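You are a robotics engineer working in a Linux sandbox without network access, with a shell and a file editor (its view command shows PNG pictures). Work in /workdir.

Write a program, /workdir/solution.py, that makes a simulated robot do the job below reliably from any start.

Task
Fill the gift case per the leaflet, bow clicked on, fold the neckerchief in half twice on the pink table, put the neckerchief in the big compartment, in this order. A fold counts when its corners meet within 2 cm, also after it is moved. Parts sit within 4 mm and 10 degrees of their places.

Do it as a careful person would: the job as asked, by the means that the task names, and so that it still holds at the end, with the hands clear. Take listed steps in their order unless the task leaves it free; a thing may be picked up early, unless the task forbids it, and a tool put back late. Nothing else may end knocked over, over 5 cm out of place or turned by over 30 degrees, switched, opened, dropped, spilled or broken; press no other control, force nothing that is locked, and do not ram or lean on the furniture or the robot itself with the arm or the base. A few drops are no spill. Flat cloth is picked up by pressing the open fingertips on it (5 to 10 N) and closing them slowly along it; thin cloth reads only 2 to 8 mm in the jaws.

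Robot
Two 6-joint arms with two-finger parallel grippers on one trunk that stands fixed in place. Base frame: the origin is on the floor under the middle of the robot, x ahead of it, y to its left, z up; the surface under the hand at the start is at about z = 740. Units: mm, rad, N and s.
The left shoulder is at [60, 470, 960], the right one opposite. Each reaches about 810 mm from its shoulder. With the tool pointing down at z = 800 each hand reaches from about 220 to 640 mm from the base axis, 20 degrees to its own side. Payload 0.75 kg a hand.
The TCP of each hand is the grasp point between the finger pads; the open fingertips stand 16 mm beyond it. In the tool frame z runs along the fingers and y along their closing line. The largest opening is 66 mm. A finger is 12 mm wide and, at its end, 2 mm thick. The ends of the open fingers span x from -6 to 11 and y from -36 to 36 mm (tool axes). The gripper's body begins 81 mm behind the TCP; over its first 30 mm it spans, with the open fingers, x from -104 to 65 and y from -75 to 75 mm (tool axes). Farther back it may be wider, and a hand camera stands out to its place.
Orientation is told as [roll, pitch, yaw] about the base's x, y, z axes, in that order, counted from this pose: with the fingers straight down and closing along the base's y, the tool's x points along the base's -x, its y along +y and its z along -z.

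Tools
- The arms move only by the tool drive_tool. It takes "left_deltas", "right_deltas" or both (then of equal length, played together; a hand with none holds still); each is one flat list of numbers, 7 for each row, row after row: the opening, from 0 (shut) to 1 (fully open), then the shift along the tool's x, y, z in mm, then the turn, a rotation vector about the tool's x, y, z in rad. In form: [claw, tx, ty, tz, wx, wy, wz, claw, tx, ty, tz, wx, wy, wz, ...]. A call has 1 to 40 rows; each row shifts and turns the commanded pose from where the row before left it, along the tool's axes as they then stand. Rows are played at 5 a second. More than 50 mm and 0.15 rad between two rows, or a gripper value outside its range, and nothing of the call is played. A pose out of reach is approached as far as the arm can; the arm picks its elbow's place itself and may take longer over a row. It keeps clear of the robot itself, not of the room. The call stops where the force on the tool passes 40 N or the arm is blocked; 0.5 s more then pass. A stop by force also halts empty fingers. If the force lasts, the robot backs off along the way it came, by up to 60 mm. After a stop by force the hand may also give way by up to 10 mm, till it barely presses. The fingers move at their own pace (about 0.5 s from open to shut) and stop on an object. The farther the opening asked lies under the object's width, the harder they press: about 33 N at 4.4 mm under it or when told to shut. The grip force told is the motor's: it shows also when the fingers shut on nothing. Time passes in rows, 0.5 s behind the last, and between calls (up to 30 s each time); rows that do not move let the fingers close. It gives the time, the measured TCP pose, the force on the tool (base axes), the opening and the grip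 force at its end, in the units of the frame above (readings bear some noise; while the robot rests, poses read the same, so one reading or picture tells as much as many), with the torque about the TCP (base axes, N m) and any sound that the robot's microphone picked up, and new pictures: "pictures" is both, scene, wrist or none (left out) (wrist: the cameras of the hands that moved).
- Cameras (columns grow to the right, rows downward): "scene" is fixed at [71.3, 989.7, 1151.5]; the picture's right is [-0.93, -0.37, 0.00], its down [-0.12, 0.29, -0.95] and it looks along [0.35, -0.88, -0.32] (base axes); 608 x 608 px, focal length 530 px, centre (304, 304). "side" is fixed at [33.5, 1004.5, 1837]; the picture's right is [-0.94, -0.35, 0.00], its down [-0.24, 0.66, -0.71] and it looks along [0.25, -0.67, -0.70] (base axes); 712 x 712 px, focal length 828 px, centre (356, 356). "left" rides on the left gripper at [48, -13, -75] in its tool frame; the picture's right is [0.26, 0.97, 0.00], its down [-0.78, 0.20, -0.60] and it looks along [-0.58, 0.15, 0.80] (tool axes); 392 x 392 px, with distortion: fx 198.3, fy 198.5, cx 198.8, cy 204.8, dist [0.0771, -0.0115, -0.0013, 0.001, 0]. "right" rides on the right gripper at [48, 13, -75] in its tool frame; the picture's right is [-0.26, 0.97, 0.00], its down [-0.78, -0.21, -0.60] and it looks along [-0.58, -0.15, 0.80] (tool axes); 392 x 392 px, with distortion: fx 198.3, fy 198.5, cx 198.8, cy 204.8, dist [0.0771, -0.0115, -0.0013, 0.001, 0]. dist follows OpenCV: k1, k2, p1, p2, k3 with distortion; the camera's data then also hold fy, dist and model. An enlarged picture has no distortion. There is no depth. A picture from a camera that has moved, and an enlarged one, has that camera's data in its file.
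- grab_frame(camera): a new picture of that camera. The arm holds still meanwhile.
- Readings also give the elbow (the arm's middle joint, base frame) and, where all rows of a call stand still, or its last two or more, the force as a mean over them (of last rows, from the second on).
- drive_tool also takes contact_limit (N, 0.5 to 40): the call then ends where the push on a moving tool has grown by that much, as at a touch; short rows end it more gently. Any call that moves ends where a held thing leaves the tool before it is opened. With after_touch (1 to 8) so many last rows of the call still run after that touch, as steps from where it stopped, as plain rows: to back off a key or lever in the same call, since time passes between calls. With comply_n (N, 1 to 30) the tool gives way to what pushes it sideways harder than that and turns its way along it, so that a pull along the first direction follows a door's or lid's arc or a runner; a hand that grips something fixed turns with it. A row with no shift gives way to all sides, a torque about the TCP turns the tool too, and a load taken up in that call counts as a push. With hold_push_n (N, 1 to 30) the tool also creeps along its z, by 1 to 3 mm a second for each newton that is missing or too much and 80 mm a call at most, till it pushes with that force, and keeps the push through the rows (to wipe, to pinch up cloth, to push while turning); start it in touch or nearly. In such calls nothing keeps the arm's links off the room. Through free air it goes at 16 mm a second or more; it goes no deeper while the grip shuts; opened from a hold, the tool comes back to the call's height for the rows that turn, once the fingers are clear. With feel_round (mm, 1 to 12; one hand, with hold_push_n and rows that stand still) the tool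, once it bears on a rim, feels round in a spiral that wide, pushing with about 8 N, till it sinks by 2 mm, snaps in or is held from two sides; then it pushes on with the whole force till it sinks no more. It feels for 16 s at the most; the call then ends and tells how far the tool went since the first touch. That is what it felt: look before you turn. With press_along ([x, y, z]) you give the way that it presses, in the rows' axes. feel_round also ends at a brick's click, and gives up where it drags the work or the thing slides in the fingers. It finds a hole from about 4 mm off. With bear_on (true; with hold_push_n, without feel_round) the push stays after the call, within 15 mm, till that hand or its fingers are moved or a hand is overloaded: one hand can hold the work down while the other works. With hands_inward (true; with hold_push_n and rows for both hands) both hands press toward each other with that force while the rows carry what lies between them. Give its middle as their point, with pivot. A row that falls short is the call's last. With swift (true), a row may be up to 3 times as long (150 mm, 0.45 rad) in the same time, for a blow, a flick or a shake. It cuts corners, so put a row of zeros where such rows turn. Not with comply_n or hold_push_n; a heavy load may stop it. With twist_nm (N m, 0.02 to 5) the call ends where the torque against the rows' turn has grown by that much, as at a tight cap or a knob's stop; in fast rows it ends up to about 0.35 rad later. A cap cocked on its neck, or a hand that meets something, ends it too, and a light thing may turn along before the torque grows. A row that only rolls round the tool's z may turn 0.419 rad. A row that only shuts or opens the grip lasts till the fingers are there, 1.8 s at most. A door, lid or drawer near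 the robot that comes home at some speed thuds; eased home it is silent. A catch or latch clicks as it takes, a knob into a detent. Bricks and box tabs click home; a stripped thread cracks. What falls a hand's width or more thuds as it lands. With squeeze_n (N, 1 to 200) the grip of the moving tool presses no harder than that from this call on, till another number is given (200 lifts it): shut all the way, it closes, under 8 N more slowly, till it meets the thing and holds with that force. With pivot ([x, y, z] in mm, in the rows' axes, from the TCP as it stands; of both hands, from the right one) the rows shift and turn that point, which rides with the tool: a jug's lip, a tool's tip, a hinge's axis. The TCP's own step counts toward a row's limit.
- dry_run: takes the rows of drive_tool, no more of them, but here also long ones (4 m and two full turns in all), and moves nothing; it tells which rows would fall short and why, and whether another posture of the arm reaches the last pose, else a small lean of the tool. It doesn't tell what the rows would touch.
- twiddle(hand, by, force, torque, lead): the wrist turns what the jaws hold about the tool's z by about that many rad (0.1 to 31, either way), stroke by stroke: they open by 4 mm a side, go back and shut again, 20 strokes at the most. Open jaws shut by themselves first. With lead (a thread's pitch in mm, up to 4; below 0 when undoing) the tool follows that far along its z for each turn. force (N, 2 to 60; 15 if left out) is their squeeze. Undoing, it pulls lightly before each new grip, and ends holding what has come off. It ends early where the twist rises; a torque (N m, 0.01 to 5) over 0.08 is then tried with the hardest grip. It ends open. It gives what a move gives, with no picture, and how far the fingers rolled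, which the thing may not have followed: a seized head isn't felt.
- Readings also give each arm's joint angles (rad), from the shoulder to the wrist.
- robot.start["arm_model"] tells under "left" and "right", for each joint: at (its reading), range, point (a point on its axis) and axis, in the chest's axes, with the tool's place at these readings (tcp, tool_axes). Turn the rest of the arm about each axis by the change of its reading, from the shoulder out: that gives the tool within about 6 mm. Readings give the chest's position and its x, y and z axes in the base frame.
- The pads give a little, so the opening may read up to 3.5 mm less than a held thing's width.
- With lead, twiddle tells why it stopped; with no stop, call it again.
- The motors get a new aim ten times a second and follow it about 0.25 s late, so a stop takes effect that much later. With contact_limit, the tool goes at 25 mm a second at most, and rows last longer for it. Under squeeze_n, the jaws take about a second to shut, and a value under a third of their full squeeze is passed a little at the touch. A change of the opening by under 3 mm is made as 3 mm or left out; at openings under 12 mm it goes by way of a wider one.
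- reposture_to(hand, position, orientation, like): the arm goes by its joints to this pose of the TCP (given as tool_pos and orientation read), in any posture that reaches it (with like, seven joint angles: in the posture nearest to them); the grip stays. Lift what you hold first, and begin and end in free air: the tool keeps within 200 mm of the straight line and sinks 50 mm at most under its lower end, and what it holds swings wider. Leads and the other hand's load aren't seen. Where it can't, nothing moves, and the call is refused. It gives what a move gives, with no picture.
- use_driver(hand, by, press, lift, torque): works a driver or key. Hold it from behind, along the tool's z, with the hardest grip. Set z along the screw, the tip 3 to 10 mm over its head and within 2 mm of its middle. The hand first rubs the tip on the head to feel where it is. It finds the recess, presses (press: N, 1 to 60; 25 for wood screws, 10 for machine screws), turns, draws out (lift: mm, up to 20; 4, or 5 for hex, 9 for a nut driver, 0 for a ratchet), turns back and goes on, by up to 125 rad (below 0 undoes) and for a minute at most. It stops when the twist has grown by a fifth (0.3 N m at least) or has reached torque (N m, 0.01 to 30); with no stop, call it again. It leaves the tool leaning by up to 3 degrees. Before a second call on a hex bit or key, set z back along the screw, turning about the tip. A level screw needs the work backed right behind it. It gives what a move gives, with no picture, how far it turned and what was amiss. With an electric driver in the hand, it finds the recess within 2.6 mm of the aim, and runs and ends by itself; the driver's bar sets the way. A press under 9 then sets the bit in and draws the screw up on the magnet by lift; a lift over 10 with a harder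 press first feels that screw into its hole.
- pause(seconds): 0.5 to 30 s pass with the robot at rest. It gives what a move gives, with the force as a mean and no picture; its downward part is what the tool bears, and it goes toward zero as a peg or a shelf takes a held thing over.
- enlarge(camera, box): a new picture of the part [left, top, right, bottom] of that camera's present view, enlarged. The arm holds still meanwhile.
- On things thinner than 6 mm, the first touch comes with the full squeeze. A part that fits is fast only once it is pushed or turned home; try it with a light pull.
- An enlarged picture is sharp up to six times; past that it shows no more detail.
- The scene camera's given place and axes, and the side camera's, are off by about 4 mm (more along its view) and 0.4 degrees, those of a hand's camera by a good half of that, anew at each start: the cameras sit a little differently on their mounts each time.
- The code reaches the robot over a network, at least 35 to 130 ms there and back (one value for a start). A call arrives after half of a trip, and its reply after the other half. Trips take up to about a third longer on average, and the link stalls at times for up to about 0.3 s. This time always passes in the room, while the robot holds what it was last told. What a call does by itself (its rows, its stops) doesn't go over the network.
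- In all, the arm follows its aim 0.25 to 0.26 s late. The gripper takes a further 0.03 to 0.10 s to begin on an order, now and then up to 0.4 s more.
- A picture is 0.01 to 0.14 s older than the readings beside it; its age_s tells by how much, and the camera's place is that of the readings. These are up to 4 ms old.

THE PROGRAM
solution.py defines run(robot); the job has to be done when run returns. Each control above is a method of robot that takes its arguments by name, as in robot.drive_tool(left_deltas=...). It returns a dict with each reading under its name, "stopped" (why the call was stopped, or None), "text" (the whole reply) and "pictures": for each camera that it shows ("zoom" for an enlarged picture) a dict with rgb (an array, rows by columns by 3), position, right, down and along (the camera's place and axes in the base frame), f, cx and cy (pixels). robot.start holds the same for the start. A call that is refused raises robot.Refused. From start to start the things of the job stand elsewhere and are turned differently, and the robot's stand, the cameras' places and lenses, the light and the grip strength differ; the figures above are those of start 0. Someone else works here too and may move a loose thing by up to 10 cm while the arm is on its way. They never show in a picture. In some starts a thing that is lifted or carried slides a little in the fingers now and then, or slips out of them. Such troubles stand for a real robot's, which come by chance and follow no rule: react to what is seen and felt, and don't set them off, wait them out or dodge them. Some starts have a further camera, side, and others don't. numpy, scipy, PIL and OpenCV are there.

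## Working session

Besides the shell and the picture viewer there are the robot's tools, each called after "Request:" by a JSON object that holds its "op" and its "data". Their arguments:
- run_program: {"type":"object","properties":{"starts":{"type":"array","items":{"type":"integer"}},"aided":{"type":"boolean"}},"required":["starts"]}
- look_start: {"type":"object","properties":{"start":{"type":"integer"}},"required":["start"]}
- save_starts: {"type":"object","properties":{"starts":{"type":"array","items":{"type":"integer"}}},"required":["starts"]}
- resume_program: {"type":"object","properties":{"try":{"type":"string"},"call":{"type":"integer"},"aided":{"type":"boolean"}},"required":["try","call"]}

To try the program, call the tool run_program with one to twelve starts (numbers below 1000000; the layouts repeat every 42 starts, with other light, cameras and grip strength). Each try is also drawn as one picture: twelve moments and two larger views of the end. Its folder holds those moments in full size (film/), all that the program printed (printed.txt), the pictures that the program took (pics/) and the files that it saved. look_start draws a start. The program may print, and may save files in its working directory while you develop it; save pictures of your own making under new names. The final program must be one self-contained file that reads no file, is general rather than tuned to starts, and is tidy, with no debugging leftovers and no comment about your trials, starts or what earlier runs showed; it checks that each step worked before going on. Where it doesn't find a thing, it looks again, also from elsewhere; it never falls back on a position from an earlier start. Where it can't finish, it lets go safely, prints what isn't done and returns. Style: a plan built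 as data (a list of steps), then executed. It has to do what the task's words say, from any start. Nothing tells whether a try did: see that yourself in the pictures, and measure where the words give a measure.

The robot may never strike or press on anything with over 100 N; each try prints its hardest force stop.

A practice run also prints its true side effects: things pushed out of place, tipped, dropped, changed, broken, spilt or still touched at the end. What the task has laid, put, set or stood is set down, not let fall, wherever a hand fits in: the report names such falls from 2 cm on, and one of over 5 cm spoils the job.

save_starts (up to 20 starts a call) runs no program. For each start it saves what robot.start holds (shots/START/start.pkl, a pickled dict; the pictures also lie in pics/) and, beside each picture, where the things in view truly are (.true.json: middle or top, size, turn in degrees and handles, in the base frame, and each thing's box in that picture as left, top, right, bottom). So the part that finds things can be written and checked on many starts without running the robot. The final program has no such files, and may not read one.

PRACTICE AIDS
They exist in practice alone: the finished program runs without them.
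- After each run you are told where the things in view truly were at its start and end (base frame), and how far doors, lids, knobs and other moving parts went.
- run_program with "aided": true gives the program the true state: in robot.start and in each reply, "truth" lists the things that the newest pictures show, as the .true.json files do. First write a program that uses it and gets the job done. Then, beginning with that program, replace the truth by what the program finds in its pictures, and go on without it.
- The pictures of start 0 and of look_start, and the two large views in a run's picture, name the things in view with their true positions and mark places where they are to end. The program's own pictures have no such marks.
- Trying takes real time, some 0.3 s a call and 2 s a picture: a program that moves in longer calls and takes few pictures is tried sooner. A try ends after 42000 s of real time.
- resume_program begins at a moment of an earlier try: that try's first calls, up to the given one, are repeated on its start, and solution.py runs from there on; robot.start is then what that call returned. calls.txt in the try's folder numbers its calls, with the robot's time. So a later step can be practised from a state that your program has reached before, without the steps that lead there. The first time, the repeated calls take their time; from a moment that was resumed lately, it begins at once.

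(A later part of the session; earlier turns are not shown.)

```bash
cd /workdir && cat src/sz_plan.py && cat src/s9_assembly.py && ls src && cat tools/calls.py
```

```text
# ---------------------------------------------------------------------------------------------
# The plan
# ---------------------------------------------------------------------------------------------

def in_case(x, y, height, yaw=0.0):
    return frame((x, y, FLOOR + height), (0, 0, yaw))


CELL_X = -108.25
ONE_END_FIRST = [(0, 2.5, 40, 0.06), (0, 2.5, 29, 0.06), (0, -0.8, 27, 0.06), (0, -0.8, 21, 0.015), (0, 0, 20, 0)]
ALONG_DIVIDER = [(-3, 0, 41), (-3, 0, 35), (1.4, 0, 33.5), (1.4, 0, 26), (0, 0, 21)]
INTO_CELL = [(0, 0, 42), (0, 0, 10)]
INTO_CLIP = [(0, 0, 16), (0, 0, 5)]
ONTO_PIN = [(0, 0, 11), (0, 0, 2)]
FIRST_FOLD = Fold(1, 34, {"left": 23, "right": 17}, (-10, -1.5), "left", frame((-20, -6, 0), (0, 0, 0.5)))
SECOND_FOLD = Fold(2, 38, {"left": 21, "right": 19}, (-23.5, -7), "right", frame((-23, -2, 0)))
PLAN = [
    ("look round", survey, ()),
    ("draw the case near", draw_case_near, ()),
    ("long divider", fit_part, (LONG, Place(in_case(-79, 0, 19, QUARTER), ONE_END_FIRST, (1.5, 0.8)))),
    *[("short divider", fit_part, (SHORT, Place(in_case(CELL_X, y, 19), ALONG_DIVIDER, (0, 1.3))))
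      for y in (50, 0, -50)],
    ("incense box", fit_part, (INCENSE, Place(in_case(CELL_X, -75.5, 39), INTO_CELL))),
    ("soap box", fit_part, (SOAP, Place(in_case(CELL_X, 75.5, 39), INTO_CELL))),
    ("amber oil bottle", fit_part, (AMBER, Place(in_case(CELL_X, -25, 45), INTO_CELL))),
    ("rose water bottle", fit_part, (ROSE, Place(in_case(CELL_X, 25, 45), INTO_CELL))),
    ("greeting card", fit_part, (GREETING, Place(in_case(PIN_X, CLIP_Y, 53, QUARTER), INTO_CLIP, (1.5, 0)))),
    ("bow", fit_part, (RIBBON, Place(in_case(PIN_X, 0, 42), ONTO_PIN, (1.5, 1.5), clicks=True))),
    ("make room to fold", make_room_to_fold, ()),
    ("first fold", fold_cloth, (FIRST_FOLD,)),
    ("swing the neckerchief round", swing_round, ()),
    ("second fold", fold_cloth, (SECOND_FOLD,)),
    ("case back in its place", put_case_back, ()),
    ("neckerchief into the big compartment", stow_cloth, ()),
    ("neckerchief clear of the walls", centre_cloth, ()),
]
TRIES = 8


def carry_out(world, name, action, arguments):
    """Repeats a step till its own checks pass; tells whether they did."""
    for _ in range(TRIES):
        try:
            let_go(world)
            action(world, *arguments)
            return True
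        except (Trouble, world.robot.Refused) as trouble:
            print(f"{name}: {trouble}")
            note("TROUBLE", trouble)  # DEV
    return False


def clear_hands(world):
    for arm in world.arms.values():
        park(world, arm)


def run(robot):
    world = World(robot)
    undone = list(itertools.dropwhile(lambda step: carry_out(world, *step), PLAN))
    carry_out(world, "take the hands clear", clear_hands, ())
    print("Not done: " + ", ".join(name for name, _, _ in undone) if undone else "All done.")


# ---------------------------------------------------------------------------------------------
# Filling the case
# ---------------------------------------------------------------------------------------------

ASLANT = 0.78  # how far both hands lean when one takes a plate over from the other


class Place:
    """Where a part belongs in the case, or rests in another holder.

    The way in leads through the given offsets from there (x, y, z and, if need be, a roll), with the
    hand stirring by so many mm along x and y.
    """

    def __init__(self, local, way, stir=(0, 0), clicks=False, holder=None):
        self.local, self.way = local, np.array(way, float)
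        self.stir, self.clicks, self.holder, self.height = stir, clicks, holder, way[0][2] + 5

    def pose(self, world, x=0, y=0, z=0, roll=0):
        return (self.holder or world.case).pose() @ frame((x, y, z), (roll, 0, 0)) @ self.local

    def offsets(self, vigour):
        pace = 0.5 if any(self.stir) else 4.0
        steps = np.vstack([np.linspace(a, b, int((a - b)[2] / pace) + 2)[1:] for a, b in zip(self.way, self.way[1:])])
        angles = np.arange(len(steps) - 2)
        steps[:-2, :2] += np.c_[np.cos(angles), np.sin(angles)] * self.stir * vigour
        return steps


def strain(arm, pose, lift):
    """How awkward a pose is for the arm; infinite if it, or the pose so much higher, is out of reach."""
    lean = np.arccos(np.clip(-pose[2, 2], -1, 1))
    if lean > 1.25:
        return np.inf
    leeway = arm.leeway(pose)
    if leeway < 0.04 or not arm.reaches(raised(pose, lift)):
        return np.inf
    return lean + 0.05 / leeway + abs(arm.tool.readings_at(pose)) @ (0, 0, 0, 0.1, 0, 0.08)


def best_turn(room, kind, pose, grasp, slack, lift):
    """Of the tool poses that the part's symmetry allows for a grasp: (cost, pose) of the best."""
    options = [pose @ yawed(angle) @ grasp for angle in spins(kind.symmetry)]
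    best, points = (np.inf, None), finger_points(kind.width_in(inv(grasp)) + slack)
    for cost, option in sorted(((strain(room.arm, o, lift), o) for o in options), key=lambda entry: entry[0]):
        if cost >= best[0]:
            break
        gap = min(room.gap(apply(option, points), 15), room.arm_gap(option) - 6)
        if gap > 1 and cost + 2 / gap < best[0]:
            best = cost + 2 / gap, option
    return best


def plan_grasp(world, part, goal, lift):
    """The best (arm, tool pose) to take a part so that it can be set down at the goal."""
    kind, start, best = part.kind, part.pose(), (np.inf, None, None)
    for arm in [arm for arm in world.arms.values() if not arm.held]:
        room, later = (Room(world, arm, [part], alone) for alone in (not world.other(arm).held, True))
        for tilt in np.radians(sorted(range(-150, 151, 5), key=abs)):
            grasp = hand_at(kind.grip, 0, -tilt)
            leans = [np.arccos(np.clip(-(pose @ grasp)[2, 2], -1, 1)) for pose in (start, goal) if pose[2, 2] > 0.9]
            if sum(leans) < best[0]:
                setting = best_turn(later, kind, goal, grasp, 8, lift)[0]
                if setting < best[0]:
                    taking, pose = best_turn(room, kind, start, grasp, 18, 25)
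                    if setting + taking < best[0]:
                        best = setting + taking, arm, pose
    note("PLAN", part.name, best[0])  # DEV
    return best[1:]


def plan_first_grasp(world, part):
    """The best (arm, tool pose) to take a plate for the other hand: by its edges if it lies flat, else by a corner."""
    kind, options = part.kind, [(np.inf, None, None)]
    if kind.lies_flat(part.pose()):
        grasps = [inv(kind.lying) @ on_top(hand_at((x, 0, 0), kind.edges[1] + flip, lean), 2)
                  for x, flip, lean in itertools.product(kind.edges[2], spins(2), np.linspace(-0.6, 0.6, 9))]
    else:
        grasps = [hand_at((part.shape.low[0] + 10, 0, 5), flip, ASLANT, 0) for flip in spins(2)]
    for arm in world.arms.values():
        room = Room(world, arm, [part, TABLE], alone=True)
        for grasp in grasps:
            cost, pose = best_turn(room, kind, part.pose(), grasp, 18, 25)
            options.append((cost, arm, pose))
    return min(options, key=lambda option: option[0])[1:]


def around(node, margin):
    low, high = node.shape.low - margin, node.shape.high + margin
    return apply(node.pose(), block(*zip(low, high)))


def sight_landmarks(world, arm, views):
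    """Brings the case, and with it the arm's calibration, up to date."""
    world.track(world.case, views, on_table(0.8, 0.006))
    for node in world.racks + [part for part in world.parts if part.place and part.kind in (LONG, SHORT)]:
        world.fit(views, node, 0.55)
    if not arm.held:
        world.fit([view for view in views if view.camera.name == arm.side], arm.hand, 0.55)


def check_loose_parts(world, views):
    """Finds those parts again that have been moved."""
    gone = [part for part in world.parts if part in world.things and not part.parent
            and world.fit(views, part, np.inf) < UNSEEN - 0.05]
    if gone:
        note("GONE", [part.name for part in gone])  # DEV
        for part in gone:
            world.forget(part)
        table = TableMap(views, world.scene()[2:])
        for part in gone:
            find_part(world, part, table)


def take(world, part, arm, pose):
    """Picks the part up with the hand at that pose, or takes it over from the other hand."""
    if arm is None:
        if not part.parent:
            world.forget(part)
        raise Trouble("no way to grasp it")
    note("take", part.name, arm.side, np.degrees(joints_for(arm.side, pose)), np.degrees(np.arccos(-pose[2, 2])))  # DEV
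    kind, grasp, giver = part.kind, inv(part.pose()) @ pose, world.other(arm)
    width, back = kind.width_in(inv(grasp)), unit(UP - pose[2, 1] * pose[:3, 1])
    clear = ((apply(part.pose(), part.shape.points) - apply(pose, FINGERTIP)) @ back).max() + 14
    make_way(world, arm)
    arm.grip = min(width + 18, FULL_OPENING)
    travel(world, arm, within_reach(arm, frame(back * max(clear + 25, TABLE_Z + 135 - pose[2, 3])) @ pose))
    views = world.pictures(arm)
    sight_landmarks(world, arm, views)
    check_loose_parts(world, views)
    if part not in world.things or norm((part.pose() @ grasp - pose)[:3, 3]) > 8:
        raise Trouble("it has been moved")
    travel(world, arm, within_reach(arm, frame(back * clear) @ pose))
    views = world.pictures(arm, around(part, 25))
    sight_landmarks(world, arm, views)
    if not world.track(part, views, (1.5, 1.5, 1.5, 0.03, 0.03, 0.02) if giver.held else on_table(2, 0.05)):
        world.forget(part)
        raise Trouble("it is not where it was")
    compare(world, [part.name])  # DEV
    if not giver.held:
        read_writing(part, views[-1])
    if norm(turn_of(inv(pose) @ part.pose() @ grasp)) > 0.2 or norm((part.pose() @ grasp - pose)[:3, 3]) > 10:
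        raise Trouble("it has been moved")
    pose = part.pose() @ grasp
    arm.settle(frame(back * (clear - 9)) @ pose, 1.6)
    arm.settle(pose, 1.5, height=1.5)
    if kind.lies_flat(part.pose()):
        arm.move(raised(pose, -3), step=3)
        arm.push(-3 * UP)
    arm.set_grip(0, squeeze_n=kind.squeeze)
    note("gripped", arm.tool.opening, arm.squeeze, arm.force)  # DEV
    if abs(arm.tool.opening - width + 1) > 4.5 or arm.tool.opening < 0.3:
        arm.set_grip(min(width + 18, FULL_OPENING))
        arm.move(within_reach(arm, frame(back * clear) @ pose))
        raise Trouble("the fingers missed it")
    held = inv(grasp)
    held[[0, 2], 3] = (inv(arm.pose()) @ part.pose())[[0, 2], 3]
    part.put(arm.tool, held, kind.slip + (0.5, 0.25, 0.5, 0.013, 0.015, 0.013))
    part.place, arm.held = None, part
    if giver.held:
        giver.held = None
        giver.set_grip(FULL_OPENING)
        giver.move(giver.pose() @ frame((0, 0, -50)))
        park(world, giver)
    else:
        arm.move(raised(arm.pose(), 20))


def hold_out(world, arm):
    """Holds a plate between the arms, so that the other hand can take it by its faces, square to this one."""
    grasp = inv(arm.held.local())
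    rolls, lean = ((ASLANT, -ASLANT), 0) if arm.held.kind.lies_flat(arm.held.local()) else ((0,), -np.arcsin(grasp[0, 2]))

    def cost(pose):
        takings = [pose @ hand_at((0, 0, 0), flip, lean, 0) for flip in spins(2)]
        return strain(arm, pose @ grasp, 40) + sum(strain(world.other(arm), taking, 40) for taking in takings)

    offers = [frame((340, 0, TABLE_Z + 160), (0, 0, yaw)) @ frame(turn=(roll, 0, 0)) for yaw in spins(18) for roll in rolls]
    note("OFFER", np.array([cost(offer) for offer in offers]))  # DEV
    travel(world, arm, min(offers, key=cost) @ grasp)


def sight_held(world, arm, place):
    """Measures the held part and its place together."""
    part = arm.held
    views = world.pictures(arm, np.r_[around(part, 5), apply(place.pose(world), centred(70, 70, 30))])
    sight_landmarks(world, arm, views)
    if arm.tool.opening < 0.3 or not world.track(part, views, part.kind.slip):
        raise Trouble("it is not in the hand")
    note("held", world.belief.mean[part.slots] * [1, 1, 1, 57, 57, 57])  # DEV
    compare(world, [part.name])  # DEV


def misfit(world, part, place):
    """How far the part is off its place: (shift, angle)."""
    pose = inv(place.pose(world)) @ part.pose()
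    turns = spins(120 if part.kind.symmetry > 8 else part.kind.symmetry)
    return place.local[:3, :3] @ pose[:3, 3], min(norm(turn_of(yawed(angle) @ pose)) for angle in turns)


def insert(world, arm, place, vigour):
    """One try at leading the held part into its place, stirring more or less; tells whether it is in."""
    part, kind = arm.held, arm.held.kind
    pose = best_turn(Room(world, arm), kind, place.pose(world), inv(part.local()), 8, place.height)[1]
    if pose is None:
        raise Trouble("its place is out of reach")
    spin = inv(place.pose(world)) @ pose @ part.local()

    def tool_at(*offset):
        return place.pose(world, *offset) @ spin @ inv(part.local())

    def height():
        return misfit(world, part, place)[0][2]

    travel(world, arm, within_reach(arm, tool_at(0, 0, place.height + 6)))
    arm.resync()
    sight_held(world, arm, place)
    arm.settle(tool_at(*place.way[0]), point=part.local()[:3, 3])
    arm.heard = ""
    arm.follow([arm.tool.readings_at(tool_at(*offset)) for offset in place.offsets(vigour)])
    note("entered", (arm.pose() - tool_at(*place.way[-1]))[:3, 3], arm.force)  # DEV
    entered = height() < place.way[-1, 2] + 4.5
    if entered:
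        sight_held(world, arm, place)
        shift, angle = misfit(world, part, place)
        note("misfit", shift, np.degrees(angle))  # DEV
        if any(place.stir):
            entered = norm(shift[:2]) < 3 and shift[2] < place.way[-1, 2] + 5 and angle * part.shape.radius < 4
        else:
            arm.settle(tool_at(0, 0, 3), 1.0, part.local()[:3, 3])
    if entered:
        arm.move(tool_at(0, 0, -1.5), step=4)
        note("down", (arm.pose() - tool_at(0, 0, 0))[:3, 3], arm.force, arm.heard)  # DEV
        entered = height() < 4
    if place.clicks:
        for force in (10, 16, 22, 28, 34):
            if entered and not arm.heard:
                arm.push(-force * UP)
                note("push", force, height(), arm.force, arm.heard)  # DEV
        entered = bool(arm.heard)
        arm.move(raised(arm.pose(), 0.5))
    if not entered:
        note("RETRY", part.name)  # DEV
        arm.move(within_reach(arm, raised(arm.pose(), place.height - height())), step=5)
    return entered


def withdraw(arm, opening, height):
    """Opens the fingers and draws them straight up, till their tips are at that height."""
    arm.set_grip(min(opening, FULL_OPENING))
    arm.move(within_reach(arm, raised(arm.pose(), max(0, height - apply(arm.pose(), FINGER_POINTS)[:, 2].min()))))


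def seat(world, arm, place):
    """Sets the held part into the place, lets go and measures where it has ended; in doubt, from a second spot too."""
    part, spread = arm.held, (1.5, 1.5, 1.5, 0.02, 0.02, 0.02)
    if not any(insert(world, arm, place, vigour) for vigour in (1, 0, 1, 0.4, 1.3)):
        raise Trouble("it does not go in")
    width, arm.held = part.kind.width_in(part.local()), None
    part.put(None, part.pose(), spread)
    withdraw(arm, width + 9, around(part, 0)[:, 2].max() + 15)
    parent, released = None if place.holder else world.case, part.pose()
    for _ in range(2):
        views = world.pictures(arm, around(part, 30))
        sight_landmarks(world, arm, views)
        part.put(parent, inv(parent.pose()) @ released if parent else released, np.zeros(6))
        seen = world.track(part, views, spread)
        shift, angle = misfit(world, part, place)
        note("SEATED", part.name[:5], seen, shift, np.degrees(angle), "true", true_misfit(part, place))  # DEV
        if seen and norm(shift) < 3.3 and angle < 0.13:
            part.place = parent and place
            return
        arm.grip = FULL_OPENING
        travel(world, arm, within_reach(arm, raised(arm.pose(), 30) @ yawed(-0.5 * np.sign(arm.tool.joints[5]))))
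    if not seen:
        world.forget(part)


def resting_places(world, arm):
    """Free rack slots and spots on the table where the held part could be set down."""
    part, room = arm.held, Room(world, arm, alone=True)
    for rack, pose in free_slots(world, part):
        yield Place(pose, [(0, 0, 16), (0, 0, 5)], (1.5, 1.5), holder=rack)
    ground = world.add("table", None)
    circle = turned([(r, TABLE_Z + 14) for r in np.arange(0, part.shape.high[0] + 60, 15)])
    spots = block(np.arange(290, 560, 20), world.case.pose()[1, 3] + np.arange(-300, 460, 20), [0])
    for spot in sorted(spots, key=lambda spot: abs(norm((spot - SHOULDERS[arm.side])[:2]) - 430)):
        if room.gap(circle + spot) > 10:
            for stance, yaw in itertools.product((part.kind.standing, raised(part.kind.lying, 3)), spins(16)):
                yield Place(frame(spot + TABLE_Z * UP, (0, 0, yaw)) @ stance, [(0, 0, 16), (0, 0, 9)], holder=ground)


def let_go(world):
    """Sets down what the hands hold, and takes them clear."""
    put_cloth_down(world)
    for arm in world.arms.values():
        part = arm.held
        if part and arm.tool.opening < max(0.3, part.kind.width_in(part.local()) - 6):
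            world.forget(part)
            part = arm.held = None
        if part:
            make_way(world, arm)
            room = Room(world, arm)
            place = next((place for place in resting_places(world, arm)
                          if best_turn(room, part.kind, place.pose(world), inv(part.local()), 8, 30)[0] < 3), None)
            if place is None:
                raise Trouble("there is no room to set it down")
            seat(world, arm, place)
        elif arm.tip()[2] < TABLE_Z + 105:
            withdraw(arm, arm.tool.opening + 10, TABLE_Z + 110)
        if not arm.held:
            arm.resync()


def fit_part(world, kind, place):
    """Fetches a part of that kind and sets it into the place."""
    parts = [part for part in world.parts if part.kind is kind and not part.place]
    if not any(part in world.things for part in parts):
        search_for_parts(world)
    parts = [part for part in parts if part in world.things]
    if not parts:
        raise Trouble("it is not to be seen")
    part = min(parts, key=lambda part: (kind.lies_flat(part.pose()), norm(misfit(world, part, place)[0])))
    if kind.lies_flat(part.pose()) or kind is GREETING and distance(nearer_arm(world, part.pose()), place.pose(world)) > 700:
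        arm, pose = plan_first_grasp(world, part)
        take(world, part, arm, pose)
        hold_out(world, arm)
    arm, pose = plan_grasp(world, part, place.pose(world), place.height)
    if arm is None and not part.parent:
        take(world, part, *plan_grasp(world, part, part.pose(), 25))
        raise Trouble("it lay awkwardly, and is set down elsewhere first")
    take(world, part, arm, pose)
    seat(world, arm, place)
    if not part.place:
        raise Trouble("it does not sit right")
dev.py
s1_geometry.py
s2_shapes.py
s3_belief.py
s4_vision.py
s5_arm.py
s6_world.py
s7_routes.py
s8_parts.py
s9_assembly.py
sa_sight.py
sb_cloth.py
sc_folding.py
sd_case.py
sz_plan.py
import pickle,sys,numpy as np
log=pickle.load(open('runs/%s/log.pkl'%sys.argv[1],'rb'))
for i in range(int(sys.argv[2]),int(sys.argv[3])):
    n,k,r=log[i]
    if 'left_opening' not in r:
        t=[u for u in r.get('truth') or [] if u['name']=='neckerchief']
        if t: print(i,n,np.array(t[0]['own_corners'])[:,2].astype(int)); 
        continue
    rows={s[0]:(len(k[s])//7,round(k[s][0]*66,1),round(k[s][-7]*66,1)) for s in k if s.endswith('deltas')}
    print(i,r['time_s'],n[:5],rows,k.get('squeeze_n',''),'L',r['left_opening'],r['left_finger_force'],'z',r['left_tool_pos'][2],'R',r['right_opening'],r['right_finger_force'],(r['stopped'] or '')[:50])
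```

View /workdir/runs/182_start213/film.png

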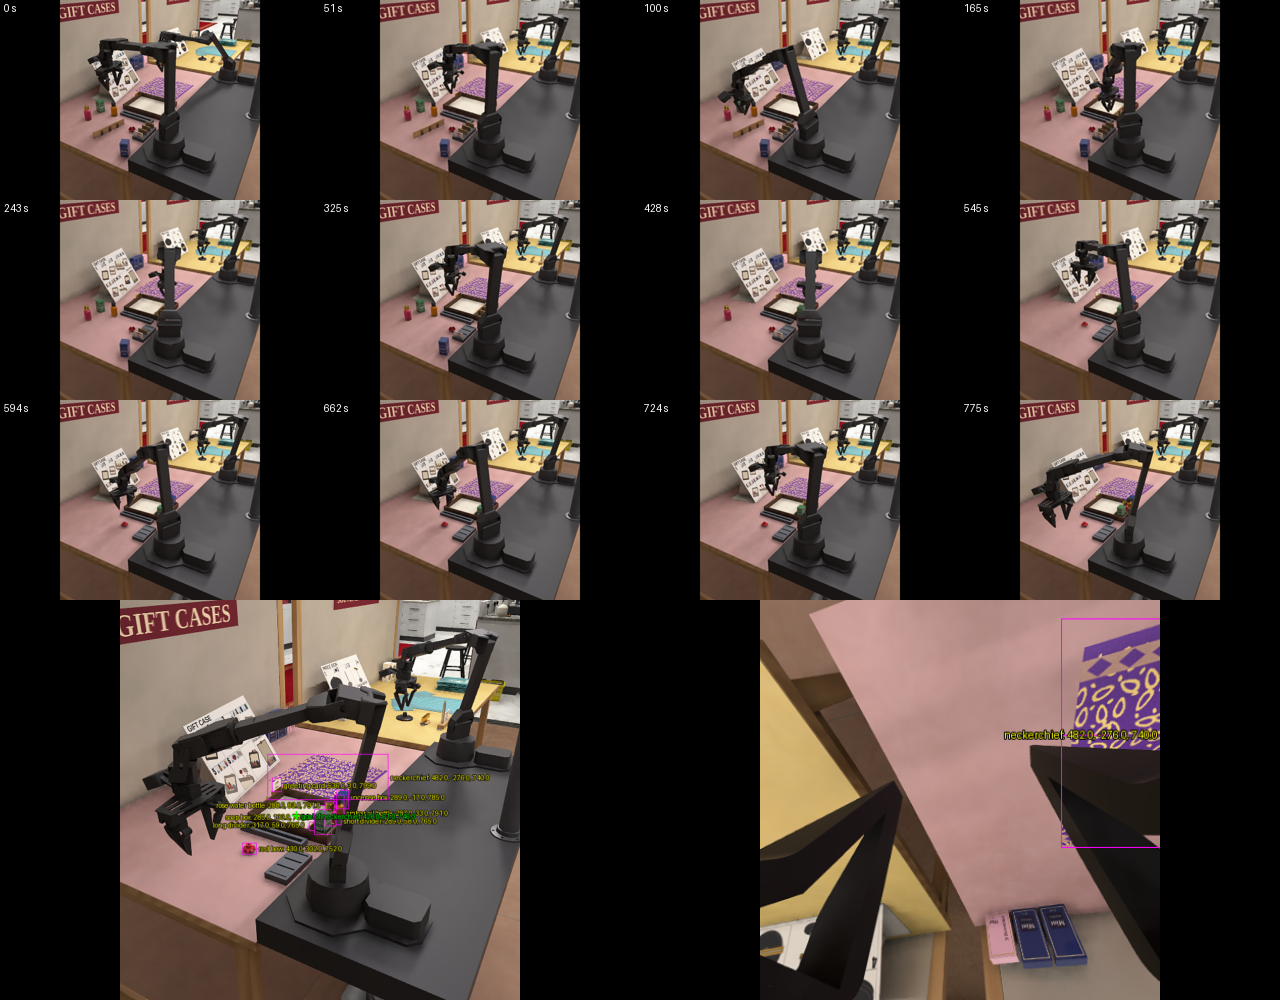

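View /workdir/runs/182_start216/film.png

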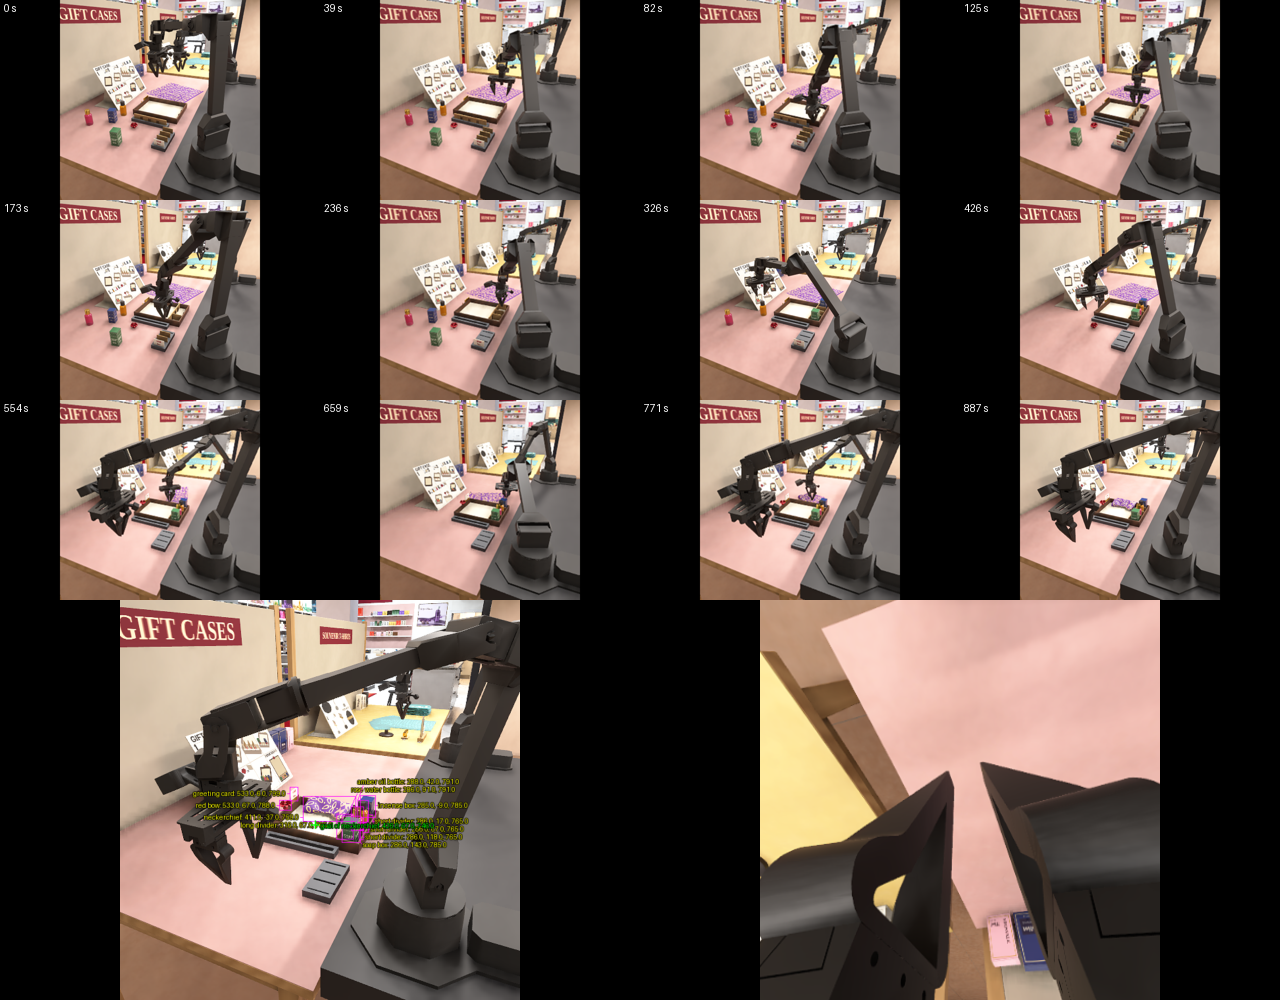

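```bash
cd /workdir && cat tools/replay.py; cat tools/b.sh; cat tmp/full.py; ls runs/182_start213 runs/182_start213/pics | tail -60; grep -n "stopped\|blocked" runs/182_start213/calls.txt | cut -c1-250 | head; tail -70 runs/182_start216/calls.txt | cut -c1-220
```

```text
import pickle,glob,sys,numpy as np,cv2
src=''.join(open(f).read() for f in sorted(glob.glob('/workdir/src/s*.py'))+['/workdir/src/dev.py'])
__name__='<run_path>'; exec(src)
class Replay:
    """plays back the replies of a run, whatever is asked"""
    class Refused(Exception): pass
    def __init__(s,run,at=0):
        s.log=pickle.load(open('/workdir/runs/%s/log.pkl'%run,'rb')); s.at=at
        files=sorted(glob.glob('/workdir/runs/%s/pics/*.png'%run),key=lambda f:int(f.split('/')[-1].split('_')[0]))
        calls=[r for n,k,r in s.log[1:] if n in('grab_frame','enlarge')]
        for r,f in zip(calls[::-1],files[::-1]): r['file']=f
        s.start=s.log[at][2]
    def __getattr__(s,name):
        def call(**k):
            if name in('grab_frame','enlarge'):
                s.at=next(i for i in range(s.at+1,len(s.log)) if s.log[i][0]==name and s.log[i][1]['camera']==k['camera'])
                r=s.log[s.at][2]
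                for p in r['pictures'].values(): p['rgb']=cv2.imread(r['file'])[...,::-1].copy()
                if r.get('truth'): DEV['truth']=r['truth']
            elif s.log[s.at+1][0] not in('grab_frame','enlarge'): s.at+=1
            return s.log[s.at][2]
        return call
# build dev solution with a main from stdin
rm -rf tmp/var; mkdir tmp/var; cat src/s*.py src/dev.py > solution.py; cat >> solution.py; echo 'run = devrun(main)' >> solution.py; python3 -c "exec(open('solution.py').read())"
def main(robot):
    DEV.update(draw=False, checkpoints=True, shots=False)
    all_steps(robot)
587_zoom.json
587_zoom.png
588_zoom.json
588_zoom.png
594_left.json
594_left.png
596_left.json
596_left.png
598_left.json
598_left.png
600_left.json
600_left.png
602_left.json
602_left.png
604_left.json
604_left.png
605_scene.json
605_scene.png
606_side.json
606_side.png
608_scene.json
608_scene.png
609_side.json
609_side.png
610_left.json
610_left.png
612_zoom.json
612_zoom.png
613_zoom.json
613_zoom.png
614_zoom.json
614_zoom.png
620_left.json
620_left.png
622_left.json
622_left.png
624_left.json
624_left.png
626_left.json
626_left.png
628_left.json
628_left.png
630_left.json
630_left.png
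631_scene.json
631_scene.png
632_side.json
632_side.png
634_scene.json
634_scene.png
635_side.json
635_side.png
636_left.json
636_left.png
638_zoom.json
638_zoom.png
639_zoom.json
639_zoom.png
640_zoom.json
640_zoom.png
560 781.9 s drive_tool
561 782.0 s grab_frame
562 788.0 s drive_tool
563 789.5 s drive_tool
564 790.7 s drive_tool
565 792.3 s drive_tool
566 793.9 s drive_tool
567 797.3 s drive_tool
568 798.7 s drive_tool
569 800.8 s drive_tool
570 803.0 s drive_tool
571 805.4 s drive_tool
572 808.3 s drive_tool
573 809.5 s drive_tool
574 812.7 s drive_tool
575 813.7 s drive_tool
576 816.3 s drive_tool
577 818.3 s drive_tool
578 819.1 s reposture_to
579 819.9 s reposture_to
580 825.5 s drive_tool
581 833.5 s drive_tool
582 833.6 s grab_frame
583 835.7 s drive_tool
584 835.8 s grab_frame
585 836.8 s reposture_to
586 837.6 s reposture_to
587 839.7 s drive_tool
588 839.8 s grab_frame
589 841.8 s drive_tool
590 841.9 s grab_frame
591 842.9 s reposture_to
592 843.6 s reposture_to
593 845.6 s drive_tool
594 845.8 s grab_frame
595 847.8 s drive_tool
596 847.9 s grab_frame
597 848.8 s reposture_to
598 849.6 s reposture_to
599 851.7 s drive_tool
600 851.7 s grab_frame
601 853.8 s drive_tool
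602 853.9 s grab_frame
603 854.8 s reposture_to
604 855.6 s reposture_to
605 857.6 s drive_tool
606 857.7 s grab_frame
607 859.8 s drive_tool
608 859.8 s grab_frame
609 860.8 s reposture_to
610 861.6 s reposture_to
611 863.6 s drive_tool
612 863.7 s grab_frame
613 865.7 s drive_tool
614 865.8 s grab_frame
615 866.8 s reposture_to
616 867.6 s reposture_to
617 869.6 s drive_tool
618 869.7 s grab_frame
619 871.7 s drive_tool
620 871.8 s grab_frame
621 872.8 s reposture_to
622 873.6 s reposture_to
623 875.6 s drive_tool
624 875.7 s grab_frame
625 877.7 s drive_tool
626 877.8 s grab_frame
627 878.8 s reposture_to
628 879.6 s reposture_to
629 886.8 s drive_tool
```

```bash
cd /workdir && cat src/s8_parts.py; cat src/s6_world.py
```

```text
# ---------------------------------------------------------------------------------------------
# The parts and how they are found
# ---------------------------------------------------------------------------------------------

QUARTER = np.pi / 2


def spins(count, span=2 * np.pi):
    return np.arange(count) * span / count


class Kind:
    """A sort of part.  It is held across its y axis, with the fingertips at the grip.

    A plate that lies flat is first taken by its edges: (width, turn of the hand, places along its x).
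    A printed part bears writing so far over its middle, and none as far the other way.
    """

    def __init__(self, name, shape, colour, symmetry, width, grip, squeeze,
                 rocking=0.002, edges=None, writing=0, fall=QUARTER):
        self.name, self.shape, self.colour, self.symmetry = name, shape, colour, symmetry
        self.width, self.grip, self.squeeze, self.edges, self.writing = width, grip, squeeze, edges, writing
        self.slip = np.array([1, 0.05 + 5 * rocking, 1, rocking, 0.025 + rocking, rocking])
        self.standing, self.lying = (raised(turn, -apply(turn, shape.points)[:, 2].min())
                                     for turn in (np.eye(4), frame(turn=(fall, 0, 0))))

    def lies_flat(self, pose):
        return bool(self.edges) and abs(pose[2, 1]) > 0.85

    def width_in(self, held):
        """How wide the part is between the fingers, given its pose in the hand."""
        return self.edges[0] if self.lies_flat(held) else self.width


LONG = Kind("long divider", LONG_DIVIDER, "ply", 2, 5, (22, 0, 2), 30, edges=(38, 0, (65, -65, 75, -75, 85, -85)))
SHORT = Kind("short divider", SHORT_DIVIDER, "ply", 2, 4, (0, 0, 2), 30, edges=(53, QUARTER, (0,)))
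GREETING = Kind("greeting card", CARD, "card", 2, 2, (0, 0, 3), 30, edges=(50, QUARTER, (0,)), writing=13)
SOAP = Kind("soap box", Shape([(centred(38, 38, 78), "green")]), "green", 4, 38, (0, 0, 15), 12, writing=-22.5)
INCENSE = Kind("incense box", Shape([(centred(38, 38, 78), "blue")]), "blue", 4, 38, (0, 0, 15), 12, writing=-22.5)
ROSE = Kind("rose water bottle", bottle("rose", "gold"), "rose", 24, 24.8, (0, 0, 25), 25)
AMBER = Kind("amber oil bottle", bottle("amber", "black"), "amber", 24, 24.8, (0, 0, 25), 25)
RIBBON = Kind("red bow", BOW, "red", 8, 38, (0, 0, -5), 25, rocking=0.04, fall=0.84)


# Fingertip places (ahead of the case, aside from it, height) and turns of the hand.
LOOKOUTS = ((-50, 40, 930, -0.2), (-120, -10, 865, -1.5), (40, 210, 980, -1.6), (50, 420, 990, -1.5),
            (-130, 250, 920, -1.0), (-60, 260, 980, 0.4))


def look_round(world, arm):
    """Views of this arm's half of the table; the case and the fingers in them calibrate the arm."""
    sign, case, views = np.sign(SHOULDERS[arm.side][1]), world.case.pose(), []
    make_way(world, arm)
    arm.grip = FULL_OPENING
    for x, y, z, yaw in LOOKOUTS:
        travel(world, arm, within_reach(arm, hand_at((case[0, 3] + x, case[1, 3] + sign * y, z), sign * yaw)))
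        view = world.picture(arm.side)
        world.track(world.case, [view], np.zeros(6))
        world.fit([view], arm.hand)
        views.append(view.keep())
    return views


def find_case(world):
    views = [world.first_views[name] for name in world.fixed_cameras + list(world.arms)]
    world.case = world.add("gift case", CASE)
    facing_leaflet = np.radians(np.arange(-80, 81, 10))
    for _ in range(2):
        candidates = TableMap(views).find(CASE, ["cream", "wood"], np.eye(4), facing_leaflet, 2)
        if world.identify(world.case, views[:-2], candidates * 3, on_table(20, 0.12)):
            return
        for arm in world.arms.values():
            park(world, arm)
        views = [world.picture(name) for name in world.fixed_cameras + list(world.arms)]
    raise Trouble("the gift case is not to be seen")


def free_slots(world, part):
    """The rack slots that the part can stand in, as (rack, pose in it)."""
    row = (-54, -18, 18, 54)
    shape, offsets = {LONG: (LONG_RACK, [0]), SHORT: (SHORT_RACK, row), GREETING: (SHORT_RACK, row)}.get(part.kind, (0, ()))
    taken = [other.pose() for other in world.parts if other is not part and other in world.things]
    slots = [(rack, frame((0, y, FLOOR - part.shape.low[2]))) for rack in world.racks if rack.shape is shape for y in offsets]
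    return [(rack, pose) for rack, pose in slots if all(norm((rack.pose() @ pose - other)[:3, 3]) > 15 for other in taken)]


def colour_share(world, views, part, pose):
    """How much of the part's colour shows where it would be seen at that pose."""
    seen = []
    for view in views:
        outline = Outline(view, part.shape, pose, world.scene(part) + view.arms, 60)
        if len(outline):
            inside = outline.pixels - 1.8 * outline.normals
            seen += list(view.chance(inside[None], part.kind.colour, "table")[0])
    return np.sum(seen) / (len(seen) + 10)


def loose_candidates(table, kind, level):
    """Where a part of that kind may stand or lie at that level, as (score, pose)."""
    yaws = spins(36 // kind.symmetry, 2 * np.pi / kind.symmetry)
    standing = table.find(kind.shape, [kind.colour], kind.standing, yaws, 4, level)
    if kind.symmetry in (4, 8):
        standing += [(score, pose @ yawed(np.pi / kind.symmetry)) for score, pose in standing[:1]]
    lying = table.find(kind.shape, [kind.colour], kind.lying, spins(36), 6, level)
    return standing + [(0.8 * score, pose) for score, pose in lying]


def find_part(world, part, table, levels=frozenset(LEVELS.values())):
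    """Searches the racks' slots, the whole table top and what lies at the given levels over it."""
    kind = part.kind
    taken = [other.pose()[:3, 3] for other in world.parts if other is not part and other in world.things]
    racked = [rack.pose() @ pose for rack, pose in free_slots(world, part)]
    racked = [(colour_share(world, table.views, part, pose) - 0.2, pose) for pose in racked]
    if racked and world.identify(part, table.views, [max(racked, key=lambda entry: entry[0])], on_table(1, 0.01)):
        return True
    loose = [(score, pose) for level in (0, *levels) for score, pose in loose_candidates(table, kind, level)
             if all(norm(pose[:2, 3] - place[:2]) > 20 for place in taken)
             and any(distance(arm, pose) < 780 for arm in world.arms.values())]
    return world.identify(part, table.views, loose, on_table(5, 0.3 if kind.symmetry == 4 else 0.12))


def read_writing(part, view):
    """Tells the top of a fallen part from its bottom."""
    pose, writing = part.pose(), part.kind.writing
    if writing and abs(pose[2, 1]) > 0.85:
        strip = block(np.arange(-10, 10, 0.5), [part.shape.high[1] * pose[2, 1]], np.arange(-2, 2, 0.5))
        right, wrong = (sample(view.rgb, view.project(apply(pose, strip + height * UP))[None])[..., 1].std()
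                        for height in (writing, -writing))
        note("WRITING", right, wrong)  # DEV
        if wrong > 1.5 * right:
            part.put(None, pose @ frame(turn=(0, np.pi, 0)), on_table(2, 0.05))
            raise Trouble("it lies the other way round")


def survey(world):
    world.racks, world.parts, world.things = [], [], []
    find_case(world)
    views = [world.first_views[name] for name in world.fixed_cameras]
    for side in ("right", "left"):
        views += look_round(world, world.arms[side])
    views[:len(world.fixed_cameras)] = [world.picture(name) for name in world.fixed_cameras]
    take_stock(world, views)


def search_for_parts(world):
    """Looks round again for the parts that have gone missing."""
    for side in ("left", "right"):
        missing = [part for part in world.parts if part not in world.things]
        if missing:
            views = look_round(world, world.arms[side]) + [world.picture(name) for name in world.fixed_cameras]
            table = TableMap(views, world.scene()[2:])
            for part in missing:
                find_part(world, part, table)


def take_stock(world, views):
    table = TableMap(views, world.scene()[2:])
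    for name, shape, colour, yaws, spread in (("leaflet", LEAFLET, "paper", np.radians(np.arange(-40, 41, 4)), 15),
                                              ("long rack", LONG_RACK, "rack", spins(18, np.pi), 6),
                                              ("short rack", SHORT_RACK, "rack", spins(18, np.pi), 6),
                                              ("neckerchief", CLOTH, "purple", spins(15, QUARTER), 8)):
        node = world.add(name, shape)
        if shape is CLOTH:
            world.cloth, node.layers, node.pleats = node, 1, 0
        candidates = table.find(LEAFLET_FOOT if shape is LEAFLET else shape, [colour], np.eye(4), yaws)
        if not world.identify(node, views, candidates, on_table(spread, 0.08)):
            note("MISSING", name)  # DEV
            continue
        if colour == "rack":
            world.racks.append(node)
        table = TableMap(views, world.scene()[2:])
        node.loosen(on_table(0.5, 0.003))
    for kind in (SOAP, INCENSE, ROSE, AMBER, RIBBON, SHORT, SHORT, SHORT, GREETING, LONG):
        part = world.add(kind.name, kind.shape)
        part.kind, part.place = kind, None
        world.parts.append(part)
        find_part(world, part, table, levels=())
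    compare(world)  # DEV


# ---------------------------------------------------------------------------------------------
# The workplace as the robot knows it
# ---------------------------------------------------------------------------------------------

def surface_points(shape, spacing):
    """Points along all edges of a shape."""
    starts, ends = shape.points[shape.edges[:, 0]], shape.points[shape.edges[:, 1]]
    points = np.vstack([np.linspace(a, b, int(norm(b - a) / spacing) + 2) for a, b in zip(starts, ends)])
    return points[np.unique((points / (spacing / 2)).round(), axis=0, return_index=True)[1]]


ARM_POINTS = {link: surface_points(ARM_SHAPES[link], 18) for link in (3, 5)}
FINGER_POINTS = surface_points(fingers(20), 9)


def hand_at(tip, yaw, lean=0.0, towards=None):
    """A tool pose by its fingertips' place; with lean they point out along the heading towards."""
    towards = yaw if towards is None else towards
    return frame(tip, (0, 0, towards)) @ frame(turn=(0, -lean, 0)) @ yawed(yaw - towards) @ TOOL_DOWN @ frame(-FINGERTIP)


class World:
    def __init__(self, robot):
        self.robot, self.belief, self.dice = robot, Belief(), np.random.default_rng(0)
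        self.arms = {side: Arm(robot, self.belief, side) for side in SHOULDERS}
        self.cameras, self.balances, self.first_views = {}, {}, {}
        self.case, self.cloth, self.racks, self.parts, self.things = None, None, [], [], []
        for name, picture in robot.start["pictures"].items():
            self.add_camera(name, picture)
        self.fixed_cameras = [name for name in self.cameras if name not in self.arms]

    def add_camera(self, name, picture):
        axes = Rotation.from_matrix(np.array([picture[key] for key in ("right", "down", "along")]).T)
        pose = frame(picture["position"], axes.as_rotvec())
        if name in self.arms:
            tool = self.arms[name].tool
            camera = Node(self.belief, tool, inv(tool.pose()) @ pose, (2.5, 2, 3.5, 0.004, 0.004, 0.004), name=name)
        else:
            camera = Node(self.belief, None, pose, (6, 6, 6, 0.006, 0.006, 0.006), name=name)
        view = View(picture, camera)
        pixels = view.project(block(np.arange(230, 700, 10), np.arange(-450, 450, 10), [TABLE_Z]))
        colours = sample(view.rgb, pixels[view.shows(pixels)][None])[0]
        pink = (abs(tint(colours) - COLOURS["table"][0]) < (0.13, 0.18, 0.6)).all(1)
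        self.cameras[name] = camera
        self.balances[name] = TABLE_RGB / np.median(colours[pink], 0) if pink.sum() > 50 else np.ones(3)
        self.first_views[name] = View(picture, camera, self.balances[name], self.arm_shapes())

    def other(self, arm):
        return next(other for other in self.arms.values() if other is not arm)

    def add(self, name, shape):
        return Node(self.belief, None, np.eye(4), np.zeros(6), shape, name)

    def forget(self, node):
        self.things = [thing for thing in self.things if thing is not node]

    def scene(self, without=None):
        """The things on the table and the furniture, as (shape, pose)."""
        return [(TABLE, np.eye(4)), (STAND, np.eye(4))] + [(node.shape, node.pose()) for node in self.things
                                                           if node is not without]

    def arm_shapes(self):
        return [entry for arm in self.arms.values() for entry in arm.shapes()]

    def develop(self, name, picture):
        """A view in which the known things have their usual brightness."""
        view = View(picture, self.cameras[name], self.balances[name], self.arm_shapes())
        pixels = view.grid(24)
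        colours, tints = cast(view, self.scene() + view.arms, pixels)[3], sample(view.tints, pixels[None])[0]
        excess = [0.0] * 10
        for colour, weight in (("table", 4), ("cream", 2), ("rack", 1), ("wood", 1), ("purple", 1)):
            misses = tints[colours == colour] - COLOURS[colour][0]
            excess += list(misses[norm(misses[:, :2], axis=1) < 0.12, 2]) * weight
        return View(picture, view.camera, self.balances[name] * np.exp(-1.1 * np.median(excess)), view.arms)

    def picture(self, name, points=None):
        """A new view from a camera, enlarged round the given points; None if it can't show them."""
        camera, whole = self.cameras[name], self.first_views[name]
        if points is None:
            return self.develop(name, self.robot.grab_frame(camera=name)["pictures"][name])
        pixels = whole.project(apply(whole.pose @ inv(camera.pose()), points))
        if not whole.shows(pixels).any():
            return None
        pixels = np.clip(pixels, 0, whole.size)
        width = int(np.clip(np.ptp(pixels, axis=0).max() * 1.1 + 16, whole.size[0] / 6, whole.size.min()))
        corner = np.clip((pixels.min(0) + pixels.max(0) - width) / 2, 0, whole.size - width).astype(int)
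        reply = self.robot.enlarge(camera=name, box=[*corner.tolist(), *(corner + width).tolist()])
        return self.develop(name, reply["pictures"]["zoom"])

    def pictures(self, arm, points=None):
        views = [self.picture(name, points) for name in self.fixed_cameras + [arm.side]]
        return [view for view in views if view]

    def fit(self, views, node, need=0.5):
        return fit(views, node, self.scene(node), self.dice, need)

    def choose(self, node, views, guesses, enough=np.inf):
        """Keeps the best confirmed of the guesses (bonus, pose or None for the present one, spread)."""
        before = best = (UNSEEN + 0.08, self.belief.mean, self.belief.cov, node.parent, node.anchor)
        for bonus, pose, spread in guesses:
            self.belief.mean, self.belief.cov = before[1].copy(), before[2].copy()
            node.parent, node.anchor = before[3:]
            if pose is None:
                node.loosen(spread)
            else:
                node.put(None, pose, spread)
            share = self.fit(views, node, 0)
            note("candidate", node.name, node.pose()[:3, 3], bonus, share)  # DEV
            if share > UNSEEN and bonus + share > best[0]:
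                best = (bonus + share, self.belief.mean, self.belief.cov, node.parent, node.anchor)
            if best[0] > enough:
                break
        _, self.belief.mean, self.belief.cov, node.parent, node.anchor = best
        return best is not before

    def identify(self, node, views, candidates, spread):
        """Puts the node at one of the candidates (score, pose), if the views confirm it."""
        least = max([0.04] + [0.5 * score for score, _ in candidates])
        guesses = [(0.5 * score - 0.05, pose, spread) for score, pose in candidates if score > least]
        found = self.choose(node, views, guesses)
        if found and node not in self.things:
            self.things.append(node)
        return found

    def track(self, node, views, spread, scales=(1, 4, 4, 12)):
        """Measures a node again that has likely moved by the spread, but maybe by much more."""
        return self.choose(node, views, [(-0.03 * np.log(scale), None, np.multiply(spread, scale))
                                         for scale in scales], 0.7)
```

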